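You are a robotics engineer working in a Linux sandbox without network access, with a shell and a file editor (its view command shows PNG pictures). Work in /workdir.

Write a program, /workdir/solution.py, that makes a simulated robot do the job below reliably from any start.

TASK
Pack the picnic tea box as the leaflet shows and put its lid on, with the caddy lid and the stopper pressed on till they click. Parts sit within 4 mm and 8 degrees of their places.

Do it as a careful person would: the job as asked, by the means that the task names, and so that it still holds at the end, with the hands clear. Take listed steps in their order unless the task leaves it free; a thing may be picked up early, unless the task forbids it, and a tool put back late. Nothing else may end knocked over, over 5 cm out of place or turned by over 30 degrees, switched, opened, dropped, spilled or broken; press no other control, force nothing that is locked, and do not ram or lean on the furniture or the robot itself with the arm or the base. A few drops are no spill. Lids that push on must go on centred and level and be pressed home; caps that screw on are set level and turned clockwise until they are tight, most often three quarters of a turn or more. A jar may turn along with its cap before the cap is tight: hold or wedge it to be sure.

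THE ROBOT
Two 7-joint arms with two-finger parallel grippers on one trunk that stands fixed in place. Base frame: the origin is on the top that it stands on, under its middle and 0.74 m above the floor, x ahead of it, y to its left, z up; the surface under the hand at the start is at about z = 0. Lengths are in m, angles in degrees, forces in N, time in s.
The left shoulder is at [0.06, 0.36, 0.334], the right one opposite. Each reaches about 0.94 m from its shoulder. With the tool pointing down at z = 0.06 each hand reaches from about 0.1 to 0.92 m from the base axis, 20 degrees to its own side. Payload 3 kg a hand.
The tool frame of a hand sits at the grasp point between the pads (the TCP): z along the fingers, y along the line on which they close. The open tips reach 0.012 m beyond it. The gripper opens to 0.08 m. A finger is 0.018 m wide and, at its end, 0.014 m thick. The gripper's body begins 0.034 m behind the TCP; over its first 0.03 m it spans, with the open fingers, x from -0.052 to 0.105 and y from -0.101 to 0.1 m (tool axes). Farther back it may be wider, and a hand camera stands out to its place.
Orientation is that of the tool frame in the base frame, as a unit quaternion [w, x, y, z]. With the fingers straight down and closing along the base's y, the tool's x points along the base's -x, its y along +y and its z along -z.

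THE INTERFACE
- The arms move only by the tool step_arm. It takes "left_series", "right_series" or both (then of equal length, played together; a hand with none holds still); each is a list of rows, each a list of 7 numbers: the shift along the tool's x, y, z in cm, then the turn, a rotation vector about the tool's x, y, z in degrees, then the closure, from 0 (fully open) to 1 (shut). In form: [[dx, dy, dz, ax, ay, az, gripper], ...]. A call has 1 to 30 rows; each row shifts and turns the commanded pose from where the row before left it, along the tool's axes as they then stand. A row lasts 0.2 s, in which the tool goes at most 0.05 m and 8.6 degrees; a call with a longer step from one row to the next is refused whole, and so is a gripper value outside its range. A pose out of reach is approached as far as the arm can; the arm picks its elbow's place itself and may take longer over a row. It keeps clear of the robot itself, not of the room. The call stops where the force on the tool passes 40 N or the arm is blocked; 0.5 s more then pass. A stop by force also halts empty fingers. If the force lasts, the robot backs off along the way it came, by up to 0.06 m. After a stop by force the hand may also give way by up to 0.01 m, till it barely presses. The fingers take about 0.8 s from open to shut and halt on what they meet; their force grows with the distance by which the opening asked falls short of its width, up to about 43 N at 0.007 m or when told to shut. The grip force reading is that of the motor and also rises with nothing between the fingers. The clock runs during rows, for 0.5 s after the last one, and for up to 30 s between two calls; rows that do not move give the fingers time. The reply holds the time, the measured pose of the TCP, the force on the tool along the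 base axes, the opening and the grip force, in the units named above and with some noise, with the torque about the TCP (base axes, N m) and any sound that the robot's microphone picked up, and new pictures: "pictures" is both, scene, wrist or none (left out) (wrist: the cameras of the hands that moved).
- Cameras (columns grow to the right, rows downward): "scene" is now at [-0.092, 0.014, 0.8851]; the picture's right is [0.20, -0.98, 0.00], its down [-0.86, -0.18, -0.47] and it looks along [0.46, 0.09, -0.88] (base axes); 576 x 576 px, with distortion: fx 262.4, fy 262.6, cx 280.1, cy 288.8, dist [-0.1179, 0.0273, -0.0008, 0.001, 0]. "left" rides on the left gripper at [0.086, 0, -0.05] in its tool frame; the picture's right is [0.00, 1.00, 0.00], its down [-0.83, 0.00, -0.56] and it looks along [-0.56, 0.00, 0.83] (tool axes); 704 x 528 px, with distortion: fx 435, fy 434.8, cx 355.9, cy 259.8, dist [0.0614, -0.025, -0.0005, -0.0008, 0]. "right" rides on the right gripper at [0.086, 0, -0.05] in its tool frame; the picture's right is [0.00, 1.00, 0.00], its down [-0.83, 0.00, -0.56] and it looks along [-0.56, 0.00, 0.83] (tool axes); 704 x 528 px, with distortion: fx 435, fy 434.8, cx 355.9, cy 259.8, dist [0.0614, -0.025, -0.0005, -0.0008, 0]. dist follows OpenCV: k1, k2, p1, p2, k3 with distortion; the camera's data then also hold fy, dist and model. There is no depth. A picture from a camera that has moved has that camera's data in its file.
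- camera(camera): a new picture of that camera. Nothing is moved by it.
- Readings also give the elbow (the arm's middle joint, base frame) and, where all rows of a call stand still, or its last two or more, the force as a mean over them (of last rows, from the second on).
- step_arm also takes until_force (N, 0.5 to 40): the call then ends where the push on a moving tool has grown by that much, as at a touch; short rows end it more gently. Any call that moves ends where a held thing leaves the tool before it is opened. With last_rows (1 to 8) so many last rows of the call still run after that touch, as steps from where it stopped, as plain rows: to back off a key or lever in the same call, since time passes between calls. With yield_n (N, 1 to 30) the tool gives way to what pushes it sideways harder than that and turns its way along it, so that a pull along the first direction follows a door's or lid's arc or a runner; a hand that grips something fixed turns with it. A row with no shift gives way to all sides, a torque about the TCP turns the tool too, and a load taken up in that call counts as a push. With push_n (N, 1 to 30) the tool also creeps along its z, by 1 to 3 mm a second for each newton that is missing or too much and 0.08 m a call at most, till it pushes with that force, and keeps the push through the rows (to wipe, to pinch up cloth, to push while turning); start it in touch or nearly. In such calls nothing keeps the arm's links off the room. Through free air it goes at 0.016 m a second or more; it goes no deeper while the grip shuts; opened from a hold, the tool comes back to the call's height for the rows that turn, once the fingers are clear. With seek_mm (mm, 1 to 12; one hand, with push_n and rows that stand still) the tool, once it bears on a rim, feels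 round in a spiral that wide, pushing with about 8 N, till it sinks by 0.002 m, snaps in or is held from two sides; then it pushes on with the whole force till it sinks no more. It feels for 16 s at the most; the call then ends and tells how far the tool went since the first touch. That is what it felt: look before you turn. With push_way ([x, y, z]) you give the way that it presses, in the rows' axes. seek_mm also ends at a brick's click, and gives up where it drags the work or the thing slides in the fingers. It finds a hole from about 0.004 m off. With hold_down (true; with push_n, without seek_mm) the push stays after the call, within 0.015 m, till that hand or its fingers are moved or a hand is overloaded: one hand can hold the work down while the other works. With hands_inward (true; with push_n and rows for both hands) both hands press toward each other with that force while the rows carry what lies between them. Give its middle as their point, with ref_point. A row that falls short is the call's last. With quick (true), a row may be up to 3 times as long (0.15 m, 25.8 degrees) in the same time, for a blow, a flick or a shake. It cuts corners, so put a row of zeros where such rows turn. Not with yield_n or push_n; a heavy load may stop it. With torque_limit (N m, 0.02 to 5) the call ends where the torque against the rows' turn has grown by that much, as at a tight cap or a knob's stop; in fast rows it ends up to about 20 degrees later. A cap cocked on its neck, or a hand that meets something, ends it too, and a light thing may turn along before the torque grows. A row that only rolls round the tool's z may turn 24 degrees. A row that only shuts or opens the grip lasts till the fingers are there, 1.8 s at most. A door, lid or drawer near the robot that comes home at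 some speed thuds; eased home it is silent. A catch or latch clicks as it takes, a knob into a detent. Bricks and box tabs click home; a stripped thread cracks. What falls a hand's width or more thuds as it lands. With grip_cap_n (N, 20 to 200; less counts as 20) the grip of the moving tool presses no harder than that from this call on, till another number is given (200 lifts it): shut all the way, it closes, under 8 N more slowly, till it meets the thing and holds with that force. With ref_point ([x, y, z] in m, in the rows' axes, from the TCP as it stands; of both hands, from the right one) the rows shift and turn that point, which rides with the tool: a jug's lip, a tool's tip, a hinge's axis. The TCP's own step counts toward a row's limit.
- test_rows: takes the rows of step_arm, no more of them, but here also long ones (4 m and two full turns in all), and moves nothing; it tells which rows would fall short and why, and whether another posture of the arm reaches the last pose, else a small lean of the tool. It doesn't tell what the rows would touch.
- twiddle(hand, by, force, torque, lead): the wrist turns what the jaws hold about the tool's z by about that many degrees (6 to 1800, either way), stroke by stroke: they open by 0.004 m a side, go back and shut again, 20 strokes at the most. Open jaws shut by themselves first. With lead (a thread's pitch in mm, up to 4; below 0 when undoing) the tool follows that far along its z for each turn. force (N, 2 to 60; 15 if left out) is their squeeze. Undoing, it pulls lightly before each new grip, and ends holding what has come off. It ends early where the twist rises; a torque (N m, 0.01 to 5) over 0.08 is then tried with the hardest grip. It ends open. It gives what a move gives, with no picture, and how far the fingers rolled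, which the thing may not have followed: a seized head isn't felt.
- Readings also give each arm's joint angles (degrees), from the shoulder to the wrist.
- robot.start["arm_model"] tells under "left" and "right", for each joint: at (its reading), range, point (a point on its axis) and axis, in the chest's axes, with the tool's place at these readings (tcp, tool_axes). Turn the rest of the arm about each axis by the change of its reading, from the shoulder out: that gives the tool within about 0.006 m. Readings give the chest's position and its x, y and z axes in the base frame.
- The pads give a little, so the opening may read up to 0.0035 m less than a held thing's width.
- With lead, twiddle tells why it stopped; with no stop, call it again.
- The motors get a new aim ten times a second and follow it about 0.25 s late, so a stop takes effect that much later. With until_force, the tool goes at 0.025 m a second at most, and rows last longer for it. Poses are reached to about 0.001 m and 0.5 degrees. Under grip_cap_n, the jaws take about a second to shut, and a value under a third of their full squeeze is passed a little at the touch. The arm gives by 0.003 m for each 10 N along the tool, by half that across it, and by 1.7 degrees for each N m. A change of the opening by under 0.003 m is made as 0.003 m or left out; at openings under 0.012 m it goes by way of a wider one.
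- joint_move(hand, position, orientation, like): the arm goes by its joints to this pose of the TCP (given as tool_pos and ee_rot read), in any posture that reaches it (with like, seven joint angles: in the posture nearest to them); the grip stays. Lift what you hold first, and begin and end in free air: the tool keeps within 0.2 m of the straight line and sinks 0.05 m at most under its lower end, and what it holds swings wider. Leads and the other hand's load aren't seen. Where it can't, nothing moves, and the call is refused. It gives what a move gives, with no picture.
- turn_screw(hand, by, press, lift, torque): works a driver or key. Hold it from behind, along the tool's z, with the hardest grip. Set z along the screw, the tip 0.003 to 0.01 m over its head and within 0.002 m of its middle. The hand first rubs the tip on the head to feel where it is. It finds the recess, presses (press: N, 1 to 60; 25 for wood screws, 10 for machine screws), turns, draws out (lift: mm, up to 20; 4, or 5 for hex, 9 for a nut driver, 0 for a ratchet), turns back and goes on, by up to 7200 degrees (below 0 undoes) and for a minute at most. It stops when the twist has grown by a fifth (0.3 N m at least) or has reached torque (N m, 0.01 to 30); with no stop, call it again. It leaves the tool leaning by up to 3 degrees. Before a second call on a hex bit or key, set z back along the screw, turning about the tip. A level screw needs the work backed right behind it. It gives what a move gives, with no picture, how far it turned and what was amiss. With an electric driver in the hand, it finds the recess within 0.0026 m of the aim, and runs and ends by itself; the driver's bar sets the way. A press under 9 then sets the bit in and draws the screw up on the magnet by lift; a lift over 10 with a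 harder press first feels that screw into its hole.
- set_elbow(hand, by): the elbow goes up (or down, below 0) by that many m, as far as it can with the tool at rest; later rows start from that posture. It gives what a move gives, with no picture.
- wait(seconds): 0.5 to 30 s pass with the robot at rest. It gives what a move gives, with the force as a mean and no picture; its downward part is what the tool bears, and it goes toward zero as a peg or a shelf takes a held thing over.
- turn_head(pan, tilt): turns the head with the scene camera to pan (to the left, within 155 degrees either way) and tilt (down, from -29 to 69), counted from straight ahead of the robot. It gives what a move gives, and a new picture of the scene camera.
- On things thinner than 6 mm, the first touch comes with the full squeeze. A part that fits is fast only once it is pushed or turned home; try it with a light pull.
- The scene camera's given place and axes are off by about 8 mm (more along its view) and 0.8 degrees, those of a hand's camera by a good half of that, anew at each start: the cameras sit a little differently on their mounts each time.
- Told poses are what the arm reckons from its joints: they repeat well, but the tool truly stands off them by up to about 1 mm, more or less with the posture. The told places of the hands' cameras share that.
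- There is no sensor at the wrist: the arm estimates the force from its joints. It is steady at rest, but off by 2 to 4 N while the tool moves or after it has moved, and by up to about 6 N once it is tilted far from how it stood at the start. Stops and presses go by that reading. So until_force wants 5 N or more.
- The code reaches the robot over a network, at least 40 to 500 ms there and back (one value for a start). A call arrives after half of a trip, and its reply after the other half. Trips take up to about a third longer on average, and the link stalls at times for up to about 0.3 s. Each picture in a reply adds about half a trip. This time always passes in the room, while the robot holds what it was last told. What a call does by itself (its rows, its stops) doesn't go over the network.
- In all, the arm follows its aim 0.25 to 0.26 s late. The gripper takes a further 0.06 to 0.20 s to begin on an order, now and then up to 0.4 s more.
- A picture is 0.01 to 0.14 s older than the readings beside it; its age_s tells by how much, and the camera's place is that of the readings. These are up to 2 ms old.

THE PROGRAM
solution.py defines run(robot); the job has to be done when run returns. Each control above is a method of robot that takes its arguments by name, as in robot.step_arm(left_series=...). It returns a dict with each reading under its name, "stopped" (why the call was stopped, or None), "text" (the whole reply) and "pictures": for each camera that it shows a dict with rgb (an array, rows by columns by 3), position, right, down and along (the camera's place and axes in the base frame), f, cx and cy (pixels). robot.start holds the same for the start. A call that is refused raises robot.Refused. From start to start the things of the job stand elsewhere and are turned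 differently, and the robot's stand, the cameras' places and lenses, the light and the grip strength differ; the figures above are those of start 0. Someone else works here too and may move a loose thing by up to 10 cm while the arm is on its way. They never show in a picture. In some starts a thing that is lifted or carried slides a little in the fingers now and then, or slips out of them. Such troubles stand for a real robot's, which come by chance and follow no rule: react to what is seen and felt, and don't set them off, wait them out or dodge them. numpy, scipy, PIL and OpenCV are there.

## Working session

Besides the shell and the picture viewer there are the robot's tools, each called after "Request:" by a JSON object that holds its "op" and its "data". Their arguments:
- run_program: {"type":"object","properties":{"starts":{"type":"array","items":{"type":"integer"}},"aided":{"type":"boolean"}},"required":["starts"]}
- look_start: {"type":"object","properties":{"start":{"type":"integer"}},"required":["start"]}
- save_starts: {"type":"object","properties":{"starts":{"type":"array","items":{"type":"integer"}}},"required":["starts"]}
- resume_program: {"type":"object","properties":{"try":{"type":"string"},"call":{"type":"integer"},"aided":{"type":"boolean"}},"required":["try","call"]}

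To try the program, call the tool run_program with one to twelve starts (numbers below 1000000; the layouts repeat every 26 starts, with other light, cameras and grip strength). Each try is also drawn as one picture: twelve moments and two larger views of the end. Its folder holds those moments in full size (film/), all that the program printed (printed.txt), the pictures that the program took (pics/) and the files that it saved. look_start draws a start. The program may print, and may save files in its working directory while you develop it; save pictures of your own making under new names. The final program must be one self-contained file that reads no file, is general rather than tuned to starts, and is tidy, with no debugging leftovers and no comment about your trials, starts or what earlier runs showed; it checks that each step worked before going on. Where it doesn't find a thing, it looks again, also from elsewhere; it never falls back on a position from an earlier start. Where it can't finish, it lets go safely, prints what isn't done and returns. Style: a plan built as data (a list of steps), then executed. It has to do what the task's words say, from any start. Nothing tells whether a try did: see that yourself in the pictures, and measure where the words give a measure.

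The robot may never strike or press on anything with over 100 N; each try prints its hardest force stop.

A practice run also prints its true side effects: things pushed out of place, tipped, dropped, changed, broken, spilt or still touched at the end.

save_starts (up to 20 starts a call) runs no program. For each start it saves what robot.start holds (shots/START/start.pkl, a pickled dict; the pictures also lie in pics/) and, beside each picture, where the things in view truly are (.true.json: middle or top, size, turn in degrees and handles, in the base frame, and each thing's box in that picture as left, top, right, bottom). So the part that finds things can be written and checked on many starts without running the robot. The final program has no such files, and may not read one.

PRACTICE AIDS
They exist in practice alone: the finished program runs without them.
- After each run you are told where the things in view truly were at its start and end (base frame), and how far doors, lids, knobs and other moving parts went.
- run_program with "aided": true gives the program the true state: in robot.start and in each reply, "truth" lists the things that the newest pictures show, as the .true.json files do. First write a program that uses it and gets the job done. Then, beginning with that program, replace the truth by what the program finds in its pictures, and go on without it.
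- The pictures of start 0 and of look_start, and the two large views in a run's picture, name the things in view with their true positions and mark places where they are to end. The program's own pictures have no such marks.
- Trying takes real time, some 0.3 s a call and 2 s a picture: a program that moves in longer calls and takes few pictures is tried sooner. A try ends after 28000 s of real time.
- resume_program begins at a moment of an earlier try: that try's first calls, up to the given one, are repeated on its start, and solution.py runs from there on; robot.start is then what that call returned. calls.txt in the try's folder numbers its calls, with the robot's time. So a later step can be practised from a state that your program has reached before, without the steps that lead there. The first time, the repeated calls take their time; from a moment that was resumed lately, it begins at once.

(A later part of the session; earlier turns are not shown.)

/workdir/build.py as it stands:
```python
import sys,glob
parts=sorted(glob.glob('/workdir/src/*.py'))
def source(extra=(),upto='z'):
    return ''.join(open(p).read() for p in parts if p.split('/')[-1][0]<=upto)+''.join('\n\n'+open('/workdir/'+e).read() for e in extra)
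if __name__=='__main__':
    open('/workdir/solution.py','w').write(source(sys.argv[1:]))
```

```bash
cd /workdir; md5sum solution.py; (OMP_NUM_THREADS=1 timeout 200 python ver.py 48 144:0.347,-0.191,-9,0.348,-0.159,-7 145:0.344,-0.123,80,0.312,-0.118,80 146:0.19,0.153,-155 & OMP_NUM_THREADS=1 timeout 200 python ver.py 48 147:0.421,0.184,-78 149:0.401,-0.104,-1 150:0.376,0.013,-66; wait); python - <<'E'
import cv2,numpy as np,glob
d='runs/048_start148'
files=[f for f in sorted(glob.glob(d+'/pics/*.png'),key=lambda f:int(f.split('/')[-1].split('_')[0])) if '/000_' not in f]
calls=[int(l.split()[0]) for l in open(d+'/calls.txt') if l.split()[-1]=='camera']
sel=[(c,f) for c,f in zip(calls,files) if 305<=c<=430][:20]
im=[]
for c,f in sel:
    i=cv2.resize(cv2.imread(f),(384,288)); cv2.putText(i,'%d %s'%(c,f.split('/')[-1]),(5,20),0,0.6,(0,255,255),2); im.append(i)
while len(im)%5: im.append(im[0]*0)
cv2.imwrite('tmp/m148.png',np.vstack([np.hstack(im[k:k+5]) for k in range(0,len(im),5)]))
E
sed -n 305,400p runs/048_start148/calls.txt | paste - - - - - -
```

```text
9aabea218483c05f288633e1732e8b63  solution.py
144 | call 386 bol 0.8(0.89) cad 1.1(0.68) tue 0.9(0.78) whk 2.7(0.66) flk 4.5(0.55) str 2.4(0.77) | call 439 sce 1.6(0.65)
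147 | call 266 bol 1.4(0.93) cad 0.4(0.72) tue 0.5(0.82) whk 0.9(0.65) flk 1.7(0.67) str 1.6(0.87) | call 326 sce 0.4(0.72)
145 | call 387 bol 0.5(0.86) cad 1.1(0.76) tue 0.7(0.65) whk 2.2(0.66) flk 2.0(0.70) str 1.1(0.81) | call 496 sce 0.2(0.66)
149 | call 314 bol 0.9(0.94) cad 0.9(0.77) tue 0.7(0.80) whk 1.3(0.70) flk 2.1(0.67) str 2.2(0.88) | call 362 sce 0.5(0.65)
146 | call 307 bol 2.0(0.88) cad 1.4(0.71) tue 0.4(0.97) whk 0.2(0.68) flk 0.4(0.84) str 0.3(0.95) | call 351 sce 0.6(0.67)
150 | call 375 bol 1.1(0.86) cad 1.9(0.68) tue 0.5(0.94) whk 0.9(0.77) flk 2.3(0.71) str 2.1(0.94) | call 423 sce 0.9(0.67)
305 679.9 s step_arm	306 681.2 s step_arm	307 682.5 s step_arm	308 684.9 s step_arm	309 686.9 s joint_move	310 689.6 s joint_move
311 690.7 s wait	312 690.9 s camera	313 692.7 s step_arm	314 697.4 s step_arm	315 701.9 s step_arm	316 704.0 s step_arm
317 705.1 s step_arm	318 706.7 s step_arm	319 708.6 s step_arm	320 709.9 s step_arm	321 712.6 s step_arm	322 715.3 s step_arm
323 718.2 s step_arm	324 720.0 s step_arm	325 724.0 s joint_move	326 725.2 s wait	327 725.3 s camera	328 730.1 s joint_move
329 731.4 s step_arm	330 732.6 s wait	331 732.8 s camera	332 735.1 s step_arm	333 736.3 s wait	334 736.4 s camera
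335 738.8 s step_arm	336 739.7 s joint_move	337 740.6 s step_arm	338 741.8 s wait	339 741.9 s camera	340 743.8 s joint_move
341 745.8 s joint_move	342 747.0 s wait	343 747.2 s camera	344 755.9 s joint_move	345 757.2 s joint_move	346 758.3 s wait
347 758.5 s camera	348 766.6 s joint_move	349 767.8 s wait	350 768.0 s camera	351 772.8 s joint_move	352 773.6 s step_arm
353 774.8 s wait	354 775.0 s camera	355 777.3 s step_arm	356 778.5 s wait	357 778.7 s camera	358 781.2 s step_arm
359 782.5 s step_arm	360 783.8 s step_arm	361 786.0 s step_arm	362 789.7 s joint_move	363 790.7 s step_arm	364 794.0 s step_arm
365 797.0 s step_arm	366 803.7 s step_arm	367 805.2 s step_arm	368 811.8 s step_arm	369 813.5 s step_arm	370 815.0 s step_arm
371 816.5 s step_arm	372 817.4 s step_arm	373 818.6 s step_arm	374 820.1 s joint_move	375 821.3 s wait	376 821.5 s camera
377 827.2 s joint_move	378 830.7 s joint_move	379 833.4 s joint_move	380 836.9 s joint_move	381 839.5 s joint_move	382 843.0 s joint_move
383 843.9 s step_arm	384 845.0 s wait	385 845.2 s camera	386 847.5 s joint_move	387 849.3 s joint_move	388 850.4 s wait
389 850.6 s camera	390 857.7 s joint_move	391 858.9 s wait	392 859.0 s camera	393 863.0 s joint_move	394 864.2 s wait
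395 864.3 s camera	396 866.4 s joint_move	397 867.6 s wait	398 867.8 s camera	399 871.2 s joint_move	400 874.2 s joint_move
```

View /workdir/tmp/m148.png

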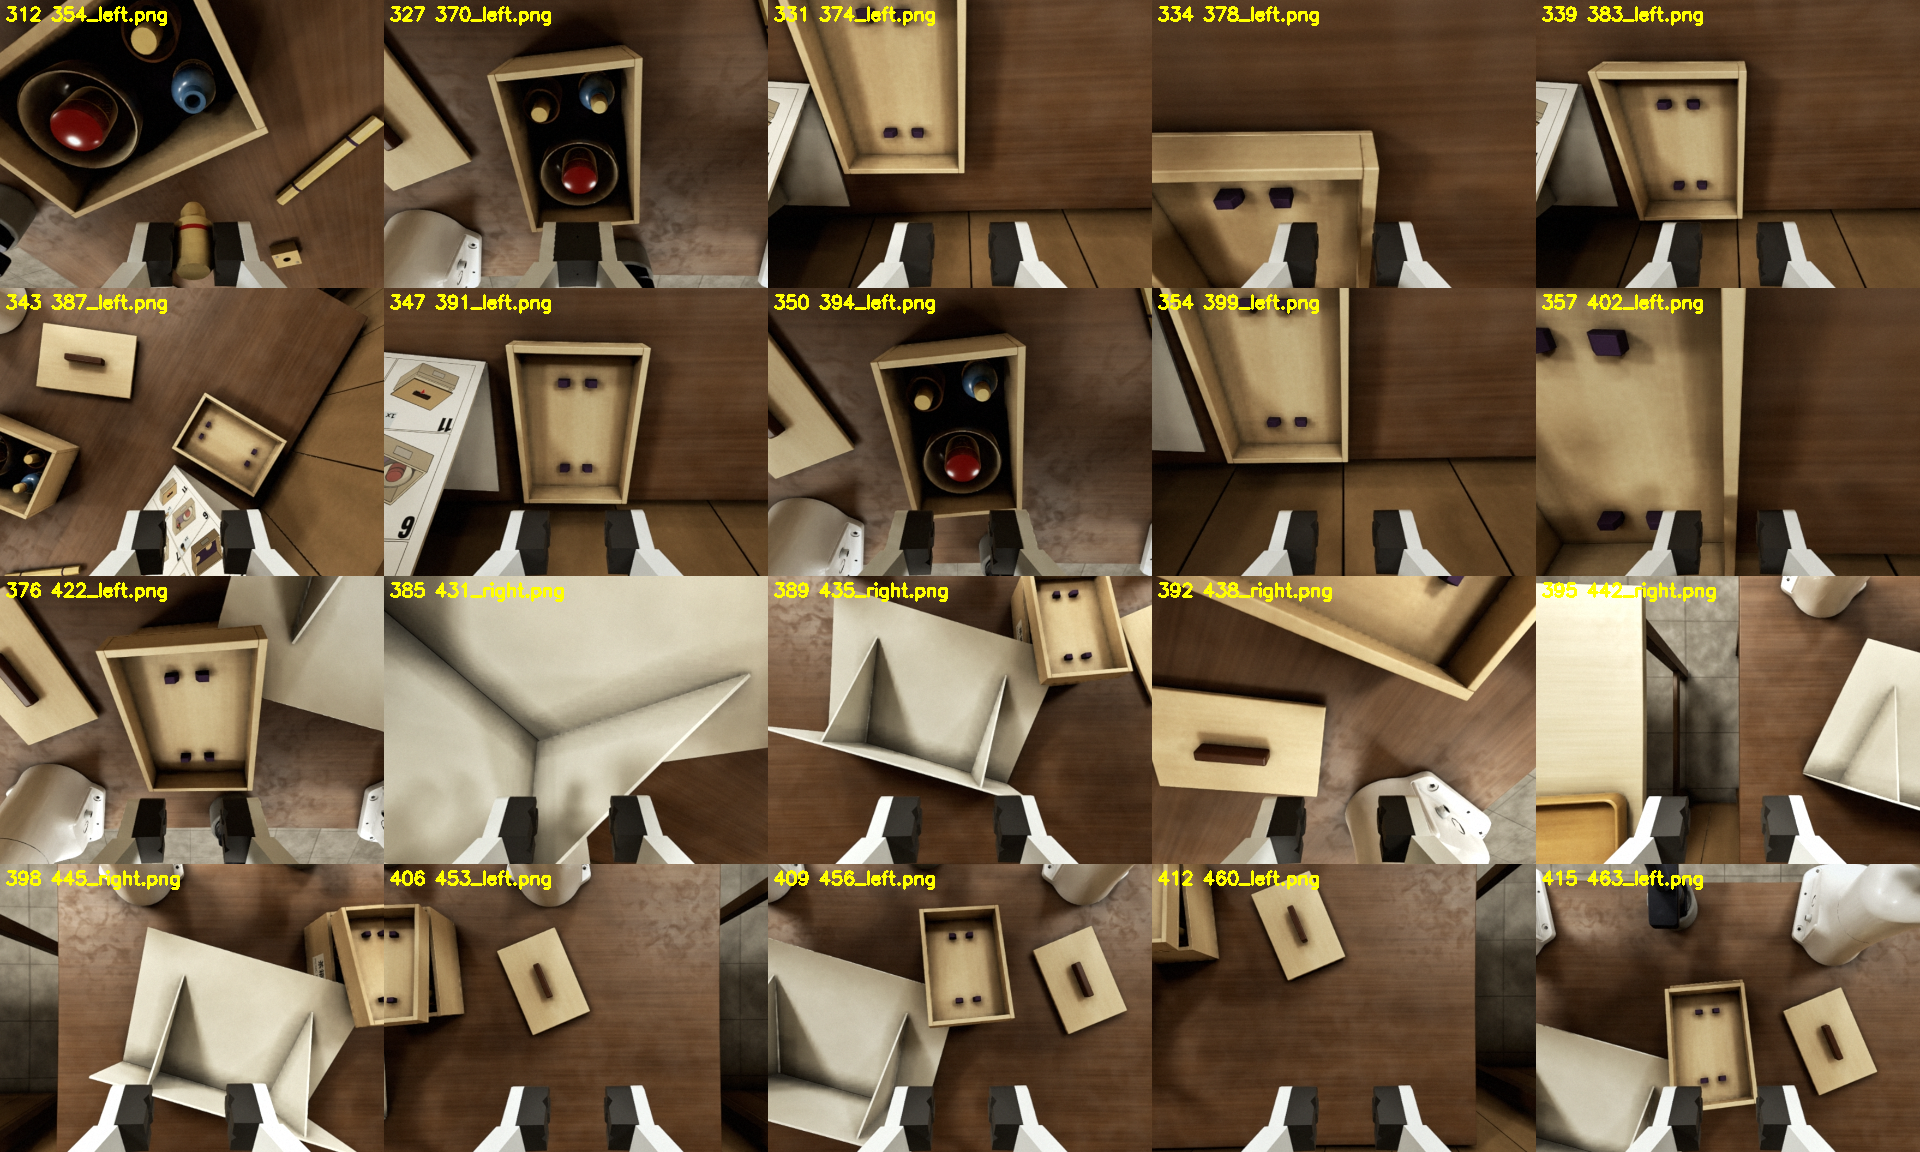

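View /workdir/runs/048_start148/film.png

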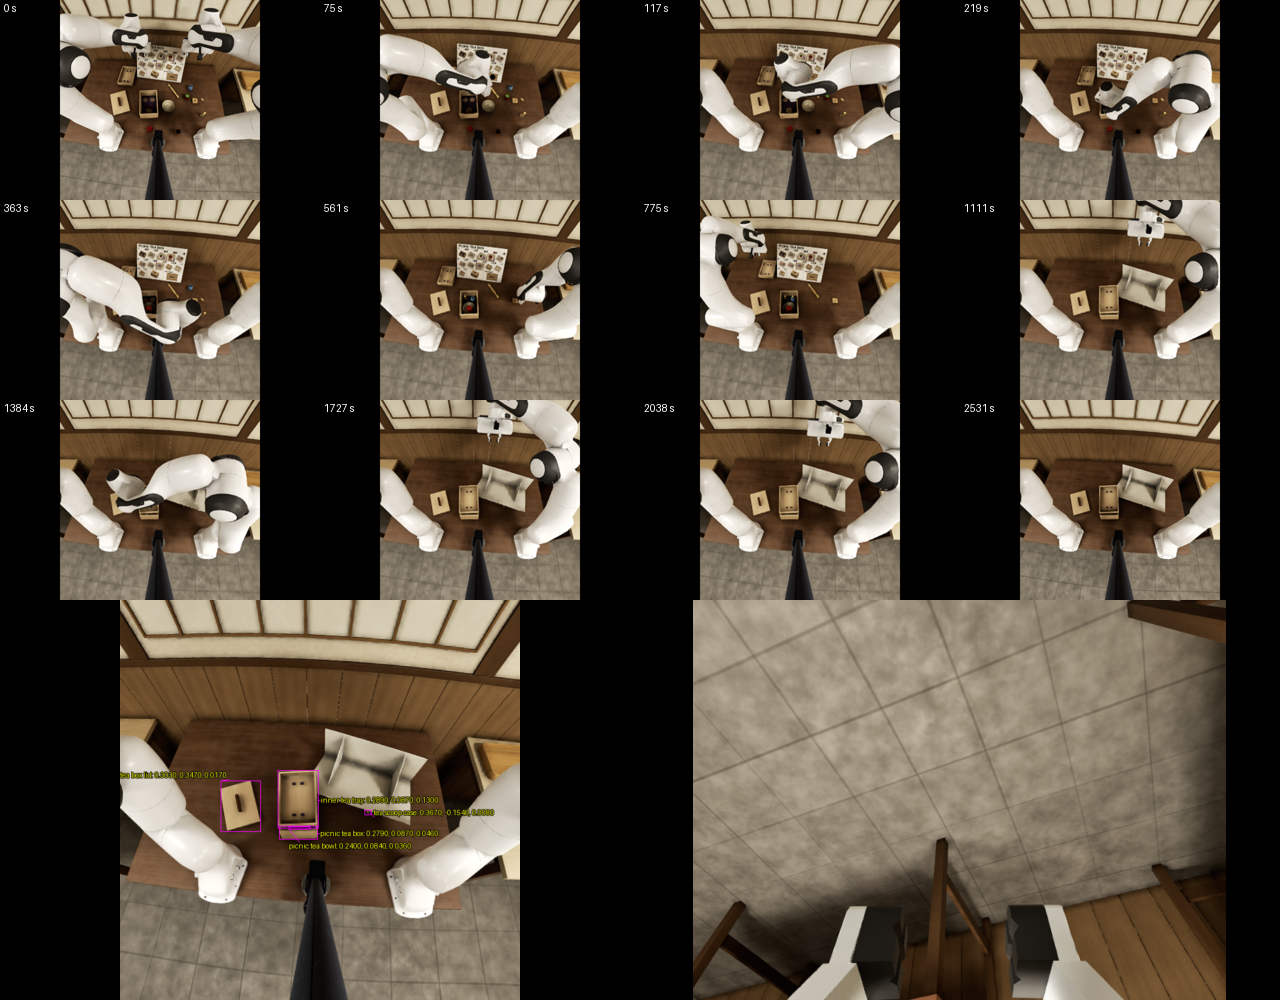

